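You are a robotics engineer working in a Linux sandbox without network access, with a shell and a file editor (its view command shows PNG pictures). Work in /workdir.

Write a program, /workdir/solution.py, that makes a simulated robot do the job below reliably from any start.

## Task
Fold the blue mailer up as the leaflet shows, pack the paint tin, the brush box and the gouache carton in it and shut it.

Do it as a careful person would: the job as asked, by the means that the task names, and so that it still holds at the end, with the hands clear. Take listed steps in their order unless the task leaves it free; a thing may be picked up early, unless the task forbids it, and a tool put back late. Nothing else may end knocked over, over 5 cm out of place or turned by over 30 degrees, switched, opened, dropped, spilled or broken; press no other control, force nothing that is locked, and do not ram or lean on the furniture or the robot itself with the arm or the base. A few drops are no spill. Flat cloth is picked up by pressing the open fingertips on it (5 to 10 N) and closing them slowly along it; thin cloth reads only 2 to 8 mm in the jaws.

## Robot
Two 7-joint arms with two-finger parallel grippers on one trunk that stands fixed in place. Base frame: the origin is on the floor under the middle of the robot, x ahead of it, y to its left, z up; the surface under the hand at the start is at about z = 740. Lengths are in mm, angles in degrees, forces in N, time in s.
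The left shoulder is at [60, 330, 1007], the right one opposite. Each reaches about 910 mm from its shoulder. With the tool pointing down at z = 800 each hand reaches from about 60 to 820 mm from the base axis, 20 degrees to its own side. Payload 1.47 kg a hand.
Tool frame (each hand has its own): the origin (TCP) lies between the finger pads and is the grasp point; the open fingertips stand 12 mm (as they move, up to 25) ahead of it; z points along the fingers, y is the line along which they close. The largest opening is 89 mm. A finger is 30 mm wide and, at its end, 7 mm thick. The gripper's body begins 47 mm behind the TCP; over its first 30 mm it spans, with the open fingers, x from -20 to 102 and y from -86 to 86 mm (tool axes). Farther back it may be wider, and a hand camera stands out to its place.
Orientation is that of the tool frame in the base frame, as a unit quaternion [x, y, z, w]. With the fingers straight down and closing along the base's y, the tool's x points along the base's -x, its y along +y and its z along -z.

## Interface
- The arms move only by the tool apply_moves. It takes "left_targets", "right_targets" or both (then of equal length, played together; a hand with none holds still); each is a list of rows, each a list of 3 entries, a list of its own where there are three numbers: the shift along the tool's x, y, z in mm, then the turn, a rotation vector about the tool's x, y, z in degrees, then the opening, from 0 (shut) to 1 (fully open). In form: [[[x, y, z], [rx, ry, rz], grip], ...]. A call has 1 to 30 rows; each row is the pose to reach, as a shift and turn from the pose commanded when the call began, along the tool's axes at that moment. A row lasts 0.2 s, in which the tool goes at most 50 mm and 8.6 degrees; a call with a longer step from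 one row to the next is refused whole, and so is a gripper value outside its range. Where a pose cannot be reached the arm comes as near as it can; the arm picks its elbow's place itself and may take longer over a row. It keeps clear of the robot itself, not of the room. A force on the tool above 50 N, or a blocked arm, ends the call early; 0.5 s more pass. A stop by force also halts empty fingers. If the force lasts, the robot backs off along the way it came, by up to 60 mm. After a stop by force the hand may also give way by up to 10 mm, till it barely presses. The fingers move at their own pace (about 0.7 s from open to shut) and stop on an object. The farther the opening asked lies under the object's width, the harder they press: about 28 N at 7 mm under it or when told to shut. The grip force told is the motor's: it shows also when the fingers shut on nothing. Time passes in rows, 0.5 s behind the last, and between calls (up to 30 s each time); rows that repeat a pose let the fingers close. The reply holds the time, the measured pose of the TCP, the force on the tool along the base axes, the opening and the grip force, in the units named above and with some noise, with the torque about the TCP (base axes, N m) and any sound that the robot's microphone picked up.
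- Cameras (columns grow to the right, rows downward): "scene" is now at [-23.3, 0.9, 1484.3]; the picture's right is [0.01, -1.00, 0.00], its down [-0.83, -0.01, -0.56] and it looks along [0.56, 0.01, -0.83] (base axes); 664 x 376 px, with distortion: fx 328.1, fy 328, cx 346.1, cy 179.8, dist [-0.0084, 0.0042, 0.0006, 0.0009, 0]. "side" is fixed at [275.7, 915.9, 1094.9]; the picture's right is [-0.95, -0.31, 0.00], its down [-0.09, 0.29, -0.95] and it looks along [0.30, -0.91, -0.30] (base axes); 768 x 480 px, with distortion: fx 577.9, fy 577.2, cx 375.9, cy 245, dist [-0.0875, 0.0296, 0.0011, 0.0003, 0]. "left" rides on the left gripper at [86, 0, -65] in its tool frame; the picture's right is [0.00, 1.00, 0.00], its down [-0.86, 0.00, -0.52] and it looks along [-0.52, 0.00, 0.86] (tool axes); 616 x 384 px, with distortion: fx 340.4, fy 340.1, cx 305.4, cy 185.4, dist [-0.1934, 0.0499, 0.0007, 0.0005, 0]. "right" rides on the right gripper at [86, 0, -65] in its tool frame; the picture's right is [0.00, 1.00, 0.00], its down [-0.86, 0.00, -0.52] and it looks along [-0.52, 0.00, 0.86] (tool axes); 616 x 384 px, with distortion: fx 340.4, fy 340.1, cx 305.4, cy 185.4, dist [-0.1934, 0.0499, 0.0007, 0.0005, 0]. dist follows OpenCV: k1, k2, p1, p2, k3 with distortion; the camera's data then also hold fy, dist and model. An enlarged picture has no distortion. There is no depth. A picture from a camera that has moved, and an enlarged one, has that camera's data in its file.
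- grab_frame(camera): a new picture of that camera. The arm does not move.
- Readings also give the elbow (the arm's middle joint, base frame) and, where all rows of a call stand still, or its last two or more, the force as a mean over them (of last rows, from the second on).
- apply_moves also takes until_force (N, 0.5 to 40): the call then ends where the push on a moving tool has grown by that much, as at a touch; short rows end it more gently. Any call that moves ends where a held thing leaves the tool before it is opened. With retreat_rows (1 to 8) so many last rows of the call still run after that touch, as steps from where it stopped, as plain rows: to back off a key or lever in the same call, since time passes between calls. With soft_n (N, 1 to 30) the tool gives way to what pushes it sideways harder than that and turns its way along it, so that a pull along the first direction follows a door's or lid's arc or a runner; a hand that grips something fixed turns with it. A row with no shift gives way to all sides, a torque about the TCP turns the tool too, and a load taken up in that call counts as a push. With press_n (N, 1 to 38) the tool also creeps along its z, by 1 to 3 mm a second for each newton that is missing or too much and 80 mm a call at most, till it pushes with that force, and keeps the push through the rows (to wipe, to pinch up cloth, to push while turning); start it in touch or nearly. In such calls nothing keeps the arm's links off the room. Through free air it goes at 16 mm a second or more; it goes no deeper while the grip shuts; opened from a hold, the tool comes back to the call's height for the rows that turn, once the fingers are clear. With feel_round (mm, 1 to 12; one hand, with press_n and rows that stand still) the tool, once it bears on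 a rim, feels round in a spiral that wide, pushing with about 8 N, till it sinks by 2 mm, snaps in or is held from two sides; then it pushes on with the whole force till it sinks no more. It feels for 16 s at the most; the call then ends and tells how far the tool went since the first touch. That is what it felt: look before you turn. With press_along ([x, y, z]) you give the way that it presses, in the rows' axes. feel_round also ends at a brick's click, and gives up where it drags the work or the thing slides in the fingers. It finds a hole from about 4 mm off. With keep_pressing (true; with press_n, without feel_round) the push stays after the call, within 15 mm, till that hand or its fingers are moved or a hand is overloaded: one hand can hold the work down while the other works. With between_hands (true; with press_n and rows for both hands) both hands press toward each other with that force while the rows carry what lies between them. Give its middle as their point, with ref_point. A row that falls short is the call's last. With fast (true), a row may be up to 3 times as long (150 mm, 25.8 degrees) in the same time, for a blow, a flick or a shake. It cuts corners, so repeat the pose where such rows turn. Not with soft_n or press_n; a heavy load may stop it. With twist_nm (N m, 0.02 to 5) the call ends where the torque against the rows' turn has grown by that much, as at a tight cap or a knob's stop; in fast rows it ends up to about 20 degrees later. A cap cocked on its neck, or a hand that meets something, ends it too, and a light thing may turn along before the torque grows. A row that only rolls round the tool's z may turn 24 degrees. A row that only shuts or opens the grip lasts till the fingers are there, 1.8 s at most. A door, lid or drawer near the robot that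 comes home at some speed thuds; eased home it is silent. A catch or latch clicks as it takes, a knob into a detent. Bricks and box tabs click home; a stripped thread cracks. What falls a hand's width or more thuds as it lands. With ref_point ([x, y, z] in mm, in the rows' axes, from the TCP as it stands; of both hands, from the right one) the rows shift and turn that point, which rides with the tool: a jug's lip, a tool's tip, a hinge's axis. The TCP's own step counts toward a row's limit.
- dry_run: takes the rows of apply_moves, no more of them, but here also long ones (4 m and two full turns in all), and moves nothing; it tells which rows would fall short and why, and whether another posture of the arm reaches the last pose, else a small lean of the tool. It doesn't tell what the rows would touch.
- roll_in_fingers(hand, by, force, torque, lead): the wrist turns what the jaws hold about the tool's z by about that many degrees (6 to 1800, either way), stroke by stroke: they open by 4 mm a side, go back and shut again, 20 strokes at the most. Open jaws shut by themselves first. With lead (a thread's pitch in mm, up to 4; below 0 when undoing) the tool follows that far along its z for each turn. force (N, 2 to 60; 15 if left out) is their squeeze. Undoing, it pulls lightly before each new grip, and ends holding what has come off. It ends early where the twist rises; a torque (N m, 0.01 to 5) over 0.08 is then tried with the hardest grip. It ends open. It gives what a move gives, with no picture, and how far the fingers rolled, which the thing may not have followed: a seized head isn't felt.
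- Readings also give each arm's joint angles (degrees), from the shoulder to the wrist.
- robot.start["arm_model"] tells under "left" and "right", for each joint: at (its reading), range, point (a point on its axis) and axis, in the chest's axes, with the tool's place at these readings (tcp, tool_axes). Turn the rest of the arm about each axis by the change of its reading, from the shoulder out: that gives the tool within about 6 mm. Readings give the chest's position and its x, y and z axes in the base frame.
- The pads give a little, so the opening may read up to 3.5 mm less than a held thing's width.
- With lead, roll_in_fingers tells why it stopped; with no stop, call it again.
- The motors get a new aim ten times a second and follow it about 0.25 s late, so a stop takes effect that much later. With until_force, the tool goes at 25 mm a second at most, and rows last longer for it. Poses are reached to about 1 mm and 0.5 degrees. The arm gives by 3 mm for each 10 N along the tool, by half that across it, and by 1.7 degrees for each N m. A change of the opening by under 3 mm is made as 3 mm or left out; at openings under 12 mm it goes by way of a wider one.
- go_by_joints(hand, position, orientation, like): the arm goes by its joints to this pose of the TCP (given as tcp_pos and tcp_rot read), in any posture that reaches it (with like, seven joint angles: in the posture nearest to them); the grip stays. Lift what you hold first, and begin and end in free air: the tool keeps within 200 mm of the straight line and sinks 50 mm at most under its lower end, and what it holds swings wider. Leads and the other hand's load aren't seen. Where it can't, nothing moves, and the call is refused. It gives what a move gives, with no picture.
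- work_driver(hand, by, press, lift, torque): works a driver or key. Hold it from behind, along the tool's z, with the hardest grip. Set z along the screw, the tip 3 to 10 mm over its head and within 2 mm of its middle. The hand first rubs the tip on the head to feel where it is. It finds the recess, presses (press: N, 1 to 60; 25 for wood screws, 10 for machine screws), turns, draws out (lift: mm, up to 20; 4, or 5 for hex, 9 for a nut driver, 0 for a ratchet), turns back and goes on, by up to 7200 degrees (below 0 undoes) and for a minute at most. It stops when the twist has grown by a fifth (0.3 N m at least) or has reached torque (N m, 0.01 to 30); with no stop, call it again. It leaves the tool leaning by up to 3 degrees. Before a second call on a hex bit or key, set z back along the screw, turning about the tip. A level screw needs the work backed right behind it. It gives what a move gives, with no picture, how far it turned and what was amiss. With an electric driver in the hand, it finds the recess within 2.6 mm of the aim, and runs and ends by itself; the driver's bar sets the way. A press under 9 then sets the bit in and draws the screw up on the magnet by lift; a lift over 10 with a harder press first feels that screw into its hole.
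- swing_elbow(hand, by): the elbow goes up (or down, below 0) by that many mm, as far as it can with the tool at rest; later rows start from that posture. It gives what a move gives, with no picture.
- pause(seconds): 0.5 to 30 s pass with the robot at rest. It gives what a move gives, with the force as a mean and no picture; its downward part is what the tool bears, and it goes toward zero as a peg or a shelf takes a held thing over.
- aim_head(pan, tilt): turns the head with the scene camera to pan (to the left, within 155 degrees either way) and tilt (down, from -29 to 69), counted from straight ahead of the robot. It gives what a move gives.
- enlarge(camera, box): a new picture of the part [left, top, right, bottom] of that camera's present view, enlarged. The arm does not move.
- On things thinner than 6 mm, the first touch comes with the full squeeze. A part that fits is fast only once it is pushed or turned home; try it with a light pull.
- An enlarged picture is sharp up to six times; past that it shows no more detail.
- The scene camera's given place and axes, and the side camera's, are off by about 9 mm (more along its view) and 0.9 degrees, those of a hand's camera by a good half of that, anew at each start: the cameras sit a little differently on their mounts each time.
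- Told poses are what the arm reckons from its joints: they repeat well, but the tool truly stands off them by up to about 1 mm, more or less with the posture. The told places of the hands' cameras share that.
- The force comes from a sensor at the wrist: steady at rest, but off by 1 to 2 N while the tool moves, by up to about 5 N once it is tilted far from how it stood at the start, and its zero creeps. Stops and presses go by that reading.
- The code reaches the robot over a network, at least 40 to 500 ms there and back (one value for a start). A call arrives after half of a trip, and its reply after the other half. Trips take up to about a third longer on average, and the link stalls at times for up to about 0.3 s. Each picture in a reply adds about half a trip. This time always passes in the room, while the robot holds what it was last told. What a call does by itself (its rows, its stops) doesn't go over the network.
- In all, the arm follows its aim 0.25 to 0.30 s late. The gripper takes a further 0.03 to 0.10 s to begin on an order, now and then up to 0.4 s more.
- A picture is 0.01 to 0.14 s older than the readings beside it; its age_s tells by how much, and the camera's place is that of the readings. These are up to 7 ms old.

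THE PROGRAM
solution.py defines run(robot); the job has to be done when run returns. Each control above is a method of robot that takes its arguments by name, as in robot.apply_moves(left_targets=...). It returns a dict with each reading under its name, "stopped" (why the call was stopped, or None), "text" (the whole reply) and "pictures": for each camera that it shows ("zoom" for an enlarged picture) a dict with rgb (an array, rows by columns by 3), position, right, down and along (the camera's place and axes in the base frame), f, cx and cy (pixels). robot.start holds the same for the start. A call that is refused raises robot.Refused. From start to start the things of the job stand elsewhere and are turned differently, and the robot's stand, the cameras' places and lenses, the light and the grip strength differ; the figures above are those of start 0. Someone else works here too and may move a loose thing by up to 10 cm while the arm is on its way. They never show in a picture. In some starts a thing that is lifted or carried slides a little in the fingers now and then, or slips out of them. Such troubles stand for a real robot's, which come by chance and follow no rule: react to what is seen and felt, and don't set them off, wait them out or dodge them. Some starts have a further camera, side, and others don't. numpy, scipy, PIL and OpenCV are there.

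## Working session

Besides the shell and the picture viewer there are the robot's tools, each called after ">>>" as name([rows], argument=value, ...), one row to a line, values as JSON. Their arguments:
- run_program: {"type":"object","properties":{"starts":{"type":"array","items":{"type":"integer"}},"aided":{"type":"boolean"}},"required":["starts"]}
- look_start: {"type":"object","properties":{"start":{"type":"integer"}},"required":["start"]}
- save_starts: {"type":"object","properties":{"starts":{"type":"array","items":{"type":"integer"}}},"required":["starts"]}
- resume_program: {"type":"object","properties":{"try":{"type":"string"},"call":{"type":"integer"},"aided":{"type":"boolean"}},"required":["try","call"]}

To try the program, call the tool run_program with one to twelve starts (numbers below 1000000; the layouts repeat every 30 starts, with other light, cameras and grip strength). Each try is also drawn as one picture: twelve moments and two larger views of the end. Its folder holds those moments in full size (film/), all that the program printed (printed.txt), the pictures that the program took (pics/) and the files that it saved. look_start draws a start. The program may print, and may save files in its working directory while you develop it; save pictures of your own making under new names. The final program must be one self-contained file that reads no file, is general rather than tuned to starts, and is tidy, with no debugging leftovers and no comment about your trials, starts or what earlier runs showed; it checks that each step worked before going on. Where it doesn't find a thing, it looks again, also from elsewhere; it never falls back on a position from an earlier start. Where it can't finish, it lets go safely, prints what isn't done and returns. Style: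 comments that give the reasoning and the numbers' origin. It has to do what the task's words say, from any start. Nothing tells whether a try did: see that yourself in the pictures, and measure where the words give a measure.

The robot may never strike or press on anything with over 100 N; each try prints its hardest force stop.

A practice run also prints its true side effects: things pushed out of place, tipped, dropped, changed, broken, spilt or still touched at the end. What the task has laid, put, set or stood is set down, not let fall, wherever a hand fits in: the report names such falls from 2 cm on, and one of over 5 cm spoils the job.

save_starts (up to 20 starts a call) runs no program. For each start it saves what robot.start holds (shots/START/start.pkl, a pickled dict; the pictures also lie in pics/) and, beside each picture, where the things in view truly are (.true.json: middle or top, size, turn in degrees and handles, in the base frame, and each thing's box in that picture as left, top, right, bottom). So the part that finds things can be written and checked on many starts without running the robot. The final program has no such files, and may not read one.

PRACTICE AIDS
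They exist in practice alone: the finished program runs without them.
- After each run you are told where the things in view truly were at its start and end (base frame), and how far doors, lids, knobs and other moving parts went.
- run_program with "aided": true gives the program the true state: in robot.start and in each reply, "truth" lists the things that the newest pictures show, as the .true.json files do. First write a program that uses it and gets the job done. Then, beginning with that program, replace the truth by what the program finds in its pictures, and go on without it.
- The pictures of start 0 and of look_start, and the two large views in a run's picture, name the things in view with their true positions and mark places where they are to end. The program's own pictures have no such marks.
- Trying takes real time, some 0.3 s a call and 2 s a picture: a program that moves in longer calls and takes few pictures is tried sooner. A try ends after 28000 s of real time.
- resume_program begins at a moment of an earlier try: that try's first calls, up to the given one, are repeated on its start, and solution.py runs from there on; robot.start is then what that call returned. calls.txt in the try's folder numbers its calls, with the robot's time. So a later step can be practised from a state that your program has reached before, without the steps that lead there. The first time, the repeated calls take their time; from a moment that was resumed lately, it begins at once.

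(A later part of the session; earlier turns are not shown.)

```bash
cd /workdir; cat src/4_job.py
```

```text
# --------------------------------------------------------------------- keeping track of the work

PLACE_SPREAD = dict(x=15, y=15, yaw=6)

# Where the mailer is to lie for a piece of work: the place that suits the arms best, the side of
# the hand that holds it, the points (u, v) that the work comes low over, and a function that
# gives the work's ways at a place, each with the side of its hand.
Station = namedtuple("Station", "wish holder low ways")


class Hold(namedtuple("Hold", "side place facing", defaults=[LEFT])):
    """A hand on the front wall, near its own end of it; facing is its camera's side."""

    def pose(self, angle=90, r=46, gap=None, lift=0):
        """With the wall folded by that angle, and the fingertips r from its crease."""
        out = vec(0, -cos(angle), sin(angle))
        return self.place.pose(vec(68 * self.side, -HALF_V, MID + lift) + r * out, -out,
                               vec(self.facing, 0, 0), gap)

    def approach(self, angle):
        near = self.pose(angle, 95, 60)
        return [shifted(near, 40 * UP), near, self.pose(angle, 43, 60)]


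class Job:
    """What is known of the mailer and the room, and which hand holds the mailer."""

    def __init__(self, robot):
        self.rig = Rig(robot)
        self.eyes = Eyes(self.rig)
        self.box = self.room = self.held = None
        self.locked = set()              # the sides whose walls are locked
        self.places = {}                 # the place chosen for each station
        self.dropped = False             # whether the good in hand slipped out of the fingers

    @property
    def front_at_rest(self):
        """The head camera sees the front wall edge on, so its angle is better known than seen."""
        return 90 if self.locked else 58

    @property
    def fast(self):
        """The creases that the locked side walls hold square."""
        return {name: 90 for side in self.locked for name in Mailer.CREASES
                if name == "front" or name.startswith(HAND[side]) and "wing" not in name}

    def spread(self, box):
        """What may change between two looks: the place, and folded creases, which creep."""
        return {**PLACE_SPREAD, **{name: 4 for name in Mailer.CREASES if box[name] and name not in self.fast}}

    def expect(self, folds):
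        self.box = self.box.but(folds)

    def match(self, box, folds, states):
        """Fit the mailer to a new picture.  It is in one of these states (sets of folds); the
        folds given, each with its spread, are in doubt and are sought widely.

        Returns the fit's merit and the fit.
        """
        view = self.eyes.close_up(np.vstack([box.but(state).outline() for state in states]))
        view.ignore(self.room.lookup(self.room.blue, view.on_table()))
        guess = max((scan(box.but(state), view, folds) for state in states), key=partial(cover, view=view))
        # A far search can latch on to a panel's cut edge, and a near one can fall short.
        fits = [fit(guess, [view], {**self.spread(guess), **folds}, reaches) for reaches in (NEAR, FAR)]
        return max(((cover(found.body, view) * (1 + found.support / 5), found) for found in fits), key=first)

    def look(self, folds=None, states=({},)):
        """Bring the model up to date, and return it."""
        folds, box = folds or {}, self.box.but(self.fast)
        best = self.match(box, folds, states)
        if best[1].support < 0.7:        # it has been moved, or a panel has been bent
            wide, moved = self.eyes.grab("scene"), box
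            for reach, turn in ((200, 60), (40, 10)):
                moved, _ = search(moved, wide, moved["x"] + vec(-reach, reach), moved["y"] + vec(-reach, reach),
                                  moved["yaw"] + np.linspace(-turn, turn, 13))
            best = max(best, self.match(moved, folds, states), key=first)
        if best[1].support < 0.7:
            loose = {name: 12 for name in Mailer.CREASES if name not in self.fast}
            best = max(best, self.match(box.at(best[1].body.place), {**loose, **folds}, states), key=first)
        if best[1].support < 0.62:
            raise Trouble("the mailer does not look as it should")
        self.box = best[1].body
        return self.box

    def true_up(self, side, looks, spread, reaches):
        """Use the mailer, a large target of known size, to find how the head's camera and one
        hand's sit on their mounts.  Returns a wide view with that arm out of its parking place.

        A camera's offset shows when its hand turns, and its skew when the hand shifts or leans.
        """
        rig, eyes = self.rig, self.eyes
        views = [eyes.close_up(self.box.outline())]
        for azimuth, lean, aside in looks:
            for distance in (380, 330, 280):
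                pose = viewpoint(self.box.place.world((0, 40, 0)) + (0, aside, 0), azimuth, lean, distance)
                if rig.plan(side, [pose]).score > 0:
                    rig.fly(side, pose)
                    rig.pause(0.5)
                    views.append(eyes.grab(HAND[side]))
                    break
        wide = eyes.grab("scene")
        rig.park(side)
        mounts = {view.camera: eyes.mounts[view.camera] for view in views}
        found = fit(self.box, views, spread, reaches, mounts)
        if found.support < 0.75 or max(found.doubt["x"], found.doubt["y"]) > 2:
            raise Trouble("the cameras disagree about the mailer")
        eyes.mounts.update(mounts)
        self.box = found.body
        return wide

    def confirm(self, place, slack=5):
        """A last look before a contact, since someone may have moved the mailer meanwhile.

        The arms hide much of it by then, so it is enough that half of the rest is where it was.
        """
        _, found = self.match(self.box, {}, ({},))
        if found.support < 0.55 or (found.body.place.apart(place) > (slack, slack / 2)).any():
            raise Trouble("the mailer has been moved")
        self.box = found.body

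    def room_at(self, place, shape):
        """How far points (u, v, w) of the mailer keep from other things and from the robot's
        stand, and its base from the table's edge."""
        points = place.world(shape)
        base = place.world([(u, v, 0) for u in (-HALF_U, HALF_U) for v in (-HALF_V, HALF_V)])
        return min(self.room.lookup(self.room.free, points).min(), points[:, 0].min() - 175,
                   self.room.lookup(self.room.inside, base).min() + 15)

    def shape(self):
        return self.box.place.local(self.box.outline())

    def choose_place(self, station):
        """The place nearest to the wished one with room round it and in the arms' joints."""
        wish, holder, low, ways = station
        shape, arms = np.vstack([self.shape(), at_height(low, 0)]), self.rig.arms
        places = [Place(wish.x + dx, wish.y + dy, wish.yaw + turn) for dx in range(-120, 121, 15)
                  for dy in range(-90, 121, 30) for turn in (-14, -7, 0, 7, 14)]
        costs = [place.apart(wish) @ vec(1, 5) + 15 * max(0, 25 - self.room_at(place, shape)) for place in places]
        best = (np.inf, wish)
        for i in np.argsort(costs)[:25]:
            if costs[i] < best[0]:
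                hold = Hold(holder, places[i])
                holding = arms[holder].plan(hold.approach(68) + [hold.pose()])
                if holding.postures is None:
                    continue
                balls = arms[holder].balls(holding.postures[-1], 0)
                scores = [holding.score] + [arms[side].plan(way, None if side == holder else balls).score
                                            for side, way in ways(places[i])]
                best = min(best, (costs[i] + 15 * max(0, 8 - min(scores)), places[i]), key=first)
        return best[1]

    def path(self, goal):
        """Places on the way to a goal, bent aside so that the mailer brushes nothing."""
        here, shape = self.box.place, self.shape()
        start = vec(here.x, here.y, here.yaw)
        change = vec(goal.x - here.x, goal.y - here.y, wrap(goal.yaw - here.yaw))

        def places(bend):
            return [Place(*(start + change * t + 4 * t * (1 - t) * vec(*bend)))
                    for t in np.linspace(0, 1, 13)]

        def cost(bend):
            tight = [max(0, 20 - self.room_at(place, shape)) for place in places(bend)]
            return np.linalg.norm(bend) + 10 * sum(tight)

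        return places(min(itertools.product((0, -30, -60, -90), (0, -40, 40, 80), (0, -15, 15)), key=cost))

    def carrying(self, hold):
        """The way of a hand that slides the mailer to its place, with the front a little raised."""
        angle = min(self.front_at_rest + 20, 90)
        return [hold._replace(place=place).pose(angle, 49) for place in self.path(hold.place)] + [hold.pose()]

    def taking(self, hold):
        """The way of a hand to the front wall, and on with it."""
        here = hold._replace(place=self.box.place)
        return here.approach(min(self.front_at_rest + 13, 90)) + self.carrying(hold)

    def hold(self, station):
        """Have the mailer at a station, held by its upright front wall."""
        if station.wish not in self.places:
            self.places[station.wish] = self.choose_place(station)
        rig, hold = self.rig, Hold(station.holder, self.places[station.wish])
        if self.held and self.held.side != hold.side:
            # The mailer changes hands where the new one is to hold it, if the old one gets there.
            side, bring = self.held.side, self.held._replace(place=hold.place)
            postures = rig.arms[side].follow(rig.read(side, "joint angles"), self.carrying(bring))
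            if postures is not None and rig.arms[side].rate(postures) > 0:
                self.carry(bring)
            self.leave_wall()
        if self.held:
            if self.held != hold:
                self.carry(hold)
            return
        self.look()
        if rig.plan(hold.side, self.taking(hold)).score < 0:       # then the other hand brings it
            self.take_wall(max((Hold(-hold.side, hold.place, facing) for facing in HAND),
                               key=lambda other: rig.plan(other.side, self.taking(other)).score))
            self.leave_wall()
            self.look()
        self.take_wall(hold)

    def settle(self, station):
        """Look at the mailer, and bring it back to its station if it has been moved off it."""
        shift, turn = self.look().place.apart(self.places[station.wish])
        if shift > 20 or turn > 4:
            self.hold(station)
            self.leave_wall()
            self.look()

    def take_wall(self, hold):
        rig, side, place = self.rig, hold.side, self.box.place
        way = self.taking(hold)
        rig.park(-side)
        rig.fly(side, *way)
        rig.go(side, way[1])
        self.confirm(place)
        rig.go(side, way[2], STAY, step=20)
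        rig.grip(side, "the front wall", CARD)
        self.carry(hold)

    def carry(self, hold):
        self.rig.park(-hold.side)
        way = self.carrying(hold)
        self.held = None
        self.rig.go(hold.side, *way, step=25, turn=6)
        self.held = hold
        self.box = self.box.at(hold.place).but({"front": 90})
        self.confirm(hold.place, 12)             # it may have shifted a little in the fingers

    def leave_wall(self):
        """Ease the wall back to where it rests, so that it does not flick the mailer, and let go."""
        hold, self.held = self.held, None
        above, near, on = hold.approach(min(self.front_at_rest + 13, 90))
        self.rig.go(hold.side, on._replace(gap=None), turn=6)
        self.rig.release(hold.side, 60)
        self.rig.go(hold.side, near, above)
        self.expect({"front": self.front_at_rest})
        self.rig.park(hold.side)

    def let_go(self):
        """After trouble: open the hands, draw them back along their fingers, and park them."""
        rig = self.rig

        def withdraw(side):
            if self.held and self.held.side == side:
                self.leave_wall()
            elif rig.spot(side)[2] < TABLE + 220 and not rig.parked(side):
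                pinching = side in rig.holds
                rig.release(side, min(rig.opening(side) + 25, FULL) if pinching else rig.opening(side))
                rig.go(side, drawn_back(rig.told[side], 70), step=20)

        def rise(side):
            if rig.spot(side)[2] < TABLE + 220 and not rig.parked(side):
                rig.go(side, shifted(rig.told[side], 40 * UP), step=20)

        holder = self.held.side if self.held else LEFT
        for side, action in (*itertools.product((-holder, holder), (withdraw, rise)),
                             (-holder, rig.park), (holder, rig.park)):
            try:
                action(side)
            except Trouble as trouble:
                print(f"While letting go: {trouble}")
        self.held = None
```

```bash
cd /workdir; cat src/5_fold.py
```

```text
# ------------------------------------------------------------------------------ folding the tray

def survey(job):
    """Find the flat mailer, and what else is on the table."""
    rig, eyes = job.rig, job.eyes
    wide = [eyes.grab("scene")]                  # each picture shows what an arm hides in another
    rig.call("aim_head", pan=3, tilt=54)
    for side in (RIGHT, LEFT):
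        rig.park(side)
    wide.append(eyes.grab("scene"))
    box, contrast = search(Mailer(500, 150, -90), wide[-1], (250, 750), (-200, 550), range(-180, 180, 10))
    if contrast < 0.4:
        raise Trouble("the mailer is not to be seen")
    job.box = fit(box, wide[-1:], PLACE_SPREAD, VERY_FAR).body
    job.room = Room(wide, job.box)
    rig.things = lambda: [job.box.balls(), job.room.balls]
    wide.append(job.true_up(LEFT, ((95, 15, 60), (10, 0, 0), (-85, -5, -60)), dict(x=30, y=30, yaw=5), VERY_FAR))
    for view in wide:
        view.remount(eyes.mounts["scene"])
    job.room = Room(wide, job.box)
    rig.arms[RIGHT].bound = min(rig.arms[RIGHT].bound, job.room.right_end + 45)


def bearing(place, u, toward, lean, facing, w):
    """Shut fingers on the base.  They lean out of the other hand's way, and bear on the long edge
    of the lower fingertip."""
    out = vec(sin(toward), cos(toward), 0)
    return place.pose((u, 35, w), -out * sin(lean) + DOWN * cos(lean), facing * np.cross(UP, out), 0,
                      (0, PAD * facing, TIP))


def pushing(place, u, facing, v, w, lean=0):
    """Shut fingers that push toward the back; the point is the tip of the leading one."""
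    return place.pose((u, v, w), vec(0, sin(lean), -cos(lean)), vec(facing, 0, 0), 0, (0, -PAD * facing, TIP))


def front_arc(push, table=0, radius=57):
    """It stays under the front wall's edge.  The hand leans more and more: that wedges the edge
    up the finger, and in the end clears the wall's top."""
    return [push(-HALF_V - np.interp(a, (20, 50), (radius, 57)) * cos(a) - MID * sin(a),
                 table + np.interp(a, (40, 70), (61, 58)) * sin(a), np.interp(a, (10, 40, 90), (0, 14, 25)))
            for a in range(0, 106, 5)]


def front_way(push):
    return [push(-142, 85), push(-142, 25), push(-138, 0), *front_arc(push)[7::7], push(-130, 55), push(-135, 105)]


def share_front(job):
    """Which hand is to fold the front wall, and how both hands are to stand.

    Returns the score, that hand's side, the two hands' pose functions, and the balls that the
    folding arm sweeps.
    """
    rig, place, best = job.rig, job.box.place, (-99,)
    for side, u, facing in itertools.product(HAND, (45, -45), (1, -1)):
        push = partial(pushing, place, u, facing)
        fold = rig.plan(side, front_way(push))
        footing = job.room.lookup(job.room.inside, place.world((u, -145, 0)))      # it starts on the table
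        if min(fold.score, footing) > best[0]:
            swept = np.vstack([rig.arms[side].balls(q, 0) for q in fold.postures[2:-1]])
            for toward, lean, camera in ((-90 * side, 8, -side), (-90 * side, 25, -side), (-45 * side, 25, -side),
                                         (0, 15, 1), (0, 15, -1)):
                bear = partial(bearing, place, u, toward, lean, camera)
                score = min(rig.plan(-side, [bear(70), bear(3)], swept).score, fold.score, footing) - lean / 15
                if score > best[0]:
                    best = (score, side, push, bear, swept)
    return best


def push_back(job):
    """Push the flat mailer away from the robot, with one hand against each side flap."""
    rig, place = job.rig, job.box.place
    for by in range(100, 0, -10):
        goal = Place(*place.world((0, by, 0))[:2], place.yaw)
        if goal.x < 570 and job.room_at(goal, job.shape()) > 10:
            break
    else:
        return
    ways = {}
    for side in HAND:
        corners = ((-77, 70), (-77, 20), (-77, 1), (by - HALF_V, 1), (by - 77, 10), (by - 77, 70))
        ways[side] = max(([pushing(place, 205 * side, facing, *corner) for corner in corners] for facing in (1, -1)),
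                         key=lambda way: rig.plan(side, way).score)
        rig.fly(side, *ways[side])
    rig.move({side: way[1:2] for side, way in ways.items()})
    job.confirm(place)
    rig.move({side: [way[2], STAY, way[3], STAY, *way[4:]] for side, way in ways.items()}, step=10)
    job.box = job.box.at(goal)
    for side in HAND:
        rig.park(side)
    job.look()


def fold_front(job):
    """One hand bears on the base.  The other pushes its shut fingertips against the front wall's
    edge, lifts that by friction, and sweeps the wall over."""
    rig = job.rig
    if job.look({"front": 20})["front"] > 42:
        return
    rig.move({side: [jaws(0)] for side in HAND})
    share = share_front(job)
    if share[0] < 7:                             # too near a shoulder, or the table's edge
        push_back(job)
        share = share_front(job)
    if share[0] < -10:
        raise Trouble("the mailer lies out of reach")
    _, folder, push, bear, swept = share
    holder, place = -folder, job.box.place

    way = front_way(push)
    rig.fly(folder, *way)
    rig.go(folder, way[1])
    rig.fly(holder, bear(70), bear(3), other=swept)
    rig.go(holder, bear(25))
    job.confirm(place)
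    rig.move({holder: [bear(10), STAY, STAY], folder: [push(-138, 7)]})
    unloaded = {side: rig.read(side, "force") for side in HAND}
    rig.touch(holder, bear(-12))
    rig.touch(folder, push(-138, -15))
    table = place.local(rig.spot(folder))[2]
    # Friction is 0.45, and the edge takes 3.5 N to lift: so it is pushed with twice the 8 N
    # that it needs.  The holder pulls against half of that, and the table takes the rest.
    holding = {holder: unloaded[holder] + place.R @ (0, 8, 29)}
    rig.exert(holding)
    rig.go(folder, push(-136, table - 1), push(-123, table - 1), STAY, STAY, step=2.5)
    rig.exert({**holding, folder: unloaded[folder] + place.R @ (0, -17, 2)})
    told = rig.told[folder]
    arc = front_arc(push, table, -HALF_V - place.local(told.p)[1] - PAD)
    rig.go(folder, *arc[1:9], step=2.5)
    rig.go(folder, *arc[9:], *wait(3), step=6)
    job.expect({"front": job.front_at_rest})
    rig.go(folder, way[-2], step=15, turn=5)
    rig.go(holder, bear(30), bear(70))
    rig.park(holder)
    rig.go(folder, way[-1])
    rig.park(folder)
    if job.look({"front": 20})["front"] < 42:
        raise Trouble(f"the front wall stands at {job.box['front']:.0f} degrees only")


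def lid_axes(slope):
    """Along the lid away from its crease, and out of its inner face."""
    return vec(0, cos(slope), sin(slope)), vec(0, -sin(slope), cos(slope))


def on_lid(s, slope, back=90):
    """The point of the lid's middle line that is s from its crease."""
    return vec(0, HALF_V + WALL * cos(back), MID + WALL * sin(back)) + s * lid_axes(slope)[0]


def on_wing(place, side, at, slope, fold, r, slant, facing, gap=None):
    """Fingers astride a wing, their tips r out from its crease abreast of a point of the lid.

    The hand slants toward the lid's far edge, and its camera faces that edge or (-1) the near one.
    """
    along, inward = lid_axes(slope)
    out = vec(side * cos(fold), 0, 0) + inward * sin(fold)
    return place.pose(at + (side * WING_U, 0, 0) + r * out, -out * cos(slant) - along * sin(slant),
                      facing * along, gap)


def steering(place, back, slope=None, fold=None, gap=None):
    """The left hand on the lid's wing.  The lid soon stands up, and stays above the back wall.

    The grip is near the lid's crease: twice as far out, the torque would prise the jaws open.
    """
    slope = np.interp(back, (0, 40, 110, 158), (0, 85, 90, 105)) if slope is None else slope
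    fold = np.interp(back, (15, 45), (40, 0)) if fold is None else fold
    return on_wing(place, LEFT, on_lid(42, slope, back), slope, fold, 19, 15, 1, gap)


BACK_STATION = Station(Place(450, 245, -66), RIGHT, [(-240, 130), (-240, 260)], lambda place: [
    (LEFT, [shifted(steering(place, 0), place.R @ (-90, 0, 80)), *(steering(place, a) for a in (0, 40, 110, 158))])])


def fold_back(job):
    """The back wall has no free edge, so it is steered by the lid's left wing.

    To stay upright it has to be folded to 158 degrees.
    """
    rig = job.rig
    job.hold(BACK_STATION)
    flat, half, upright = ({"back": back, "lid": lid, "left back ear": ears, "right back ear": ears}
                           for back, lid, ears in ((0, 0, 0), (42, 28, 0), (86, -14, -26)))
    hold, box = job.held, job.look({"back": 10, "lid": 10, "left wing": 15}, (flat, half, upright))
    if box["back"] > 78:
        return
    place = box.place
    pinch = partial(steering, place)

    def scoop(gap, by=(0, 0, 0)):
        # The lower finger's pad stays where the wing is to come to lie, 40 degrees up.
        return shifted(pinch(0, gap=gap), place.R @ (by + max(gap / 2 - MID, 0) * vec(sin(40), 0, cos(40))))

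    rising = [pinch(back) for back in np.linspace(min(box["back"] + 5, 110), 110, 22)]
    over = [pinch(back) for back in np.linspace(116, 158, 8)]
    if box["back"] < 20:
        # The holder lifts the whole sheet, and lays its wing down on the lower finger.
        rig.fly(LEFT, scoop(40, (-90, 0, 80)), scoop(40), *rising[::3], over[-1])
        rig.move({RIGHT: [hold.pose(job.front_at_rest + 3, lift=60)], LEFT: [scoop(40, (-90, 0, -2))]})
        rig.go(LEFT, scoop(40, (-25, 0, -2)), step=15)
        rig.move({RIGHT: [hold.pose(95, 45)], LEFT: [scoop(40)]}, step=10)
        rig.go(LEFT, scoop(27), scoop(18), STAY, scoop(0)._replace(gap=None))
    else:
        start = pinch(box["back"], box.slope, box["left wing"], 45)
        rig.fly(LEFT, drawn_back(start, 90), start, *rising[::3], over[-1])
        rig.move({RIGHT: [hold.pose(95, 45)], LEFT: [drawn_back(start, 60), start, STAY]}, step=20)
    rig.grip(LEFT, "the lid's wing", CARD)
    job.expect({"back": 60, "lid": 0})
    rig.go(LEFT, *rising, STAY, turn=6)
    rig.go(RIGHT, hold.pose(57, 45))                # out of the way of the lid
    rig.go(LEFT, *over, STAY, STAY, turn=6)
    # The arm gives under the crease's force: make up for it, but stay under 28 N.
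    crease = over[-1].R.T @ (place.world(on_lid(0, 0, 158) + (-WING_U, 0, 0)) - over[-1].p)
    for _ in range(2):
        rig.pause(4)
        short = place.local(rig.spot(LEFT, crease))[2] - on_lid(0, 0, 158)[2]
        more = min(short, 0.8 * (28 - rig.read(LEFT, "force")[2]))
        if more > 1:
            rig.go(LEFT, shifted(rig.told[LEFT], more * DOWN), STAY, step=4)
    rig.pause(4)
    # On the way back the wing is bent the other way, which takes out the set that it got.
    rig.go(LEFT, pinch(135, 100, 0), pinch(120, 95, 0), pinch(105, 85, 0), pinch(90, 76, -25), *wait(1.2),
           pinch(90, 78, 0), STAY)
    rig.go(RIGHT, hold.pose())
    rig.release(LEFT, 50)
    rig.go(LEFT, drawn_back(rig.told[LEFT], 110))
    if job.look({"back": 5, "lid": 6, "left wing": 8}, (half, upright))["back"] < 78:
        raise Trouble(f"the back wall stands at {job.box['back']:.0f} degrees only")


def leaning(place, side, u, v, w, lean, gap=0):
    """A hand that leans outward, with its jaws across a side wall and its camera to the front.

    The point, with u counted toward that side, is the tip of the inner finger's back.
    """
    return place.pose((side * u, v, w), vec(-side * sin(lean), 0, -cos(lean)), vec(0, -1, 0), gap,
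                      (0, side * (gap / 2 + PAD), tip_ahead(gap)))


def ear_way(place, side, wall):
    """In behind an ear, round its upright crease to 125 degrees, and out again."""
    end, behind = (1, -54) if wall == "back" else (-1, -26)      # folding the back wall bent its ears back
    return [leaning(place, side, EAR_U + out, end * (HALF_V + MID - inward), w, 46) for out, inward, w in (
        (100, behind, 90), (100, behind, 50), (70, behind, 17), (36, behind, 17),
        (40, -10, 17), (35, 17, 17), (19, 33, 17), (1, 40, 17), (-15, 44, 17), (-32, 44, 17),
        (20, 40, 17), (100, 40, 60))]


def side_way(place, side):
    """Under a side flap, up with it, and over with its inner wall: three lists of poses."""
    def finger(u, w, lean=50, gap=0):
        return leaning(place, side, u, -15, w, lean, gap)

    under = [finger(275, 90), finger(275, 60), finger(270, 12), finger(232, 12)]
    up = [finger(HALF_U + 128 * cos(a) + MID * sin(a), MID + 128 * sin(a)) for a in range(10, 91, 10)]
    # On the way over, the hand rights itself and opens, so that it comes down astride the wall.
    over = [finger(100 - 48 * sin(a), 75 + 48 * cos(a), 50 * (1 - a / 90), min(a, 75)) for a in range(0, 91, 15)]
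    return under, up, over + [finger(55, 55, 0, 75), finger(55, 32, 0, 75)]


def pressing(place, side, w, lean=20, gap=None):
    """Astride a side wall.  Leaning back by 20 degrees, the hand has the edge of its palm on the
    wall's top when the fingertips are at w = 14."""
    return place.pose((99 * side, -35, w), vec(0, -sin(lean), -cos(lean)), vec(0, -1, 0), gap)


def side_station(side, wish):
    return Station(wish, -side, [(358 * side, -60), (358 * side, 30), (260 * side, 140)], lambda place: [
        (side, sum(side_way(place, side), [])[::3] + [pressing(place, side, 10)]),
        *((side, ear_way(place, side, wall)[::3]) for wall in ("back", "front"))])


SIDE_STATIONS = {LEFT: side_station(LEFT, Place(430, 230, -112)), RIGHT: side_station(RIGHT, Place(475, 300, -112))}


def fold_ears(job, side):
    """Folded to 135 degrees, an ear stays at about 80."""
    rig = job.rig
    job.hold(SIDE_STATIONS[side])
    ears = {wall: f"{HAND[side]} {wall} ear" for wall in ("back", "front")}
    rig.go(side, jaws(0))
    for wall, ear in ears.items():
        way = ear_way(job.box.place, side, wall)
        rig.fly(side, *way)
        rig.go(side, *way[1:4], STAY)
        rig.go(side, *way[4:-2], step=10)
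        rig.pause(6)
        rig.go(side, *way[-2:])
        job.expect({ear: 80})
    rig.park(side)
    box = job.look({ear: 35 for ear in ears.values()})
    if min(box[ear] for ear in ears.values()) < 55:
        raise Trouble("an ear still stands out")


def roll_side(job, side):
    """Raise the outer wall and roll the inner one down over the ears; the hand ends astride both."""
    rig = job.rig
    level, place = job.held.pose(), job.box.place
    under, up, over = side_way(place, side)
    rig.go(side, jaws(0))
    rig.fly(side, *under, *up[::4], *over[::2], pressing(place, side, 10))
    # The holder rolls the tray by 5 degrees about its far side, to let the finger under the flap.
    roll, pivot = turned(place.R[:, 1], -5 * side), place.world((-side * HALF_U, 0, 0))
    rig.move({side: under[1:3], -side: [Pose(pivot + roll @ (level.p - pivot), roll @ level.R, None)]})
    rig.go(side, under[3], step=20)
    rig.go(-side, level)
    rig.go(side, *up, STAY, step=15)
    rig.go(side, *over[:-2], STAY, step=12)
    rig.go(side, over[-2], STAY, over[-1], STAY, step=8)


def recapture_side(job, side):
    """Right a wall that has sprung open again with the outer finger, and then bring the inner
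    finger down on its inner wall."""
    place, angle = job.box.place, job.box[f"{HAND[side]} outer wall"]

    def righting(a, r=52, lean=50):
        gap = min(75, 50 / cos(lean) - PAD)
        return leaning(place, side, HALF_U + r * cos(a) + MID * sin(a) - (gap + PAD) * cos(lean), -15,
                       MID + r * sin(a) + (gap + PAD) * sin(lean), lean, gap)

    way = ([righting(angle - 12, 150)] + [righting(a) for a in np.linspace(angle - 15, 87, 6)]
           + [righting(87, lean=lean) for lean in (40, 30, 20, 10, 0)] + side_way(place, side)[2][-1:])
    job.rig.go(side, jaws(way[0].gap))
    job.rig.fly(side, *way[::2], pressing(place, side, 10))
    job.rig.go(side, *way[:-1], STAY, way[-1], STAY, step=8)


def lock_side(job, side):
    """Fold a side wall double and push its tabs home in the base's slots."""
    rig = job.rig
    job.hold(SIDE_STATIONS[side])
    panels = [f"{HAND[side]} {name}" for name in ("outer wall", "wall top", "inner wall")]
    flat, raised, curled, upright = (dict(zip(panels, folds))
                                     for folds in ((0, 0, 0), (50, 0, 0), (51, 45, 67), (90, 87, 93)))
    box = job.look({name: 8 for name in panels}, (flat, raised, curled, upright))
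    press, clicks = partial(pressing, box.place, side), rig.clicks
    if box[panels[0]] > 80:                      # then its tabs have caught already, if only just
        clicks -= 2
        rig.go(side, jaws(30))
        rig.fly(side, press(120, 0), press(14))
        rig.go(side, press(25, 0), step=20)
    else:
        (recapture_side if box[panels[2]] > 35 else roll_side)(job, side)
    rig.go(side, jaws(30), STAY, jaws(18), STAY)
    for squeeze in (8, 6, 9):
        # Squeezed to its 9.5 mm, the double wall has its tabs over the slots.  They go in under
        # 18 N on its top, and the fingers' friction takes up about as much again.
        rig.go(side, press(18), STAY, step=6, turn=5)
        rig.go(side, jaws(3), *wait(1))
        if rig.opening(side) < 6.5:
            raise Trouble("the side wall is not between the fingers")
        rig.go(side, jaws(squeeze), *wait(0.6))
        for w in range(12, -24, -4):
            rig.go(side, press(w), STAY, step=2)
            if rig.clicks >= clicks + 2 or rig.read(side, "force")[2] > 38:
                break
        rig.go(side, press(15), STAY, step=5)
        rig.go(side, jaws(16))
        if rig.clicks >= clicks + 2:
            job.locked.add(side)
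            job.expect({"back": 88})
            rig.go(side, press(-14), step=1.5, until_force=32)      # the click comes before the top is level
            break
    rig.go(side, press(20), jaws(27), press(25, 0), step=10, turn=5)
    rig.go(side, *(shifted(press(25, 0), box.place.R @ by) for by in ((0, 0, 60), (50 * side, -20, 110))))
    rig.park(side)
    if job.look({name: 5 for name in panels}, (curled, upright))[panels[0]] < 80:
        job.locked.discard(side)
    if side not in job.locked:
        raise Trouble("the tabs did not click home")
```

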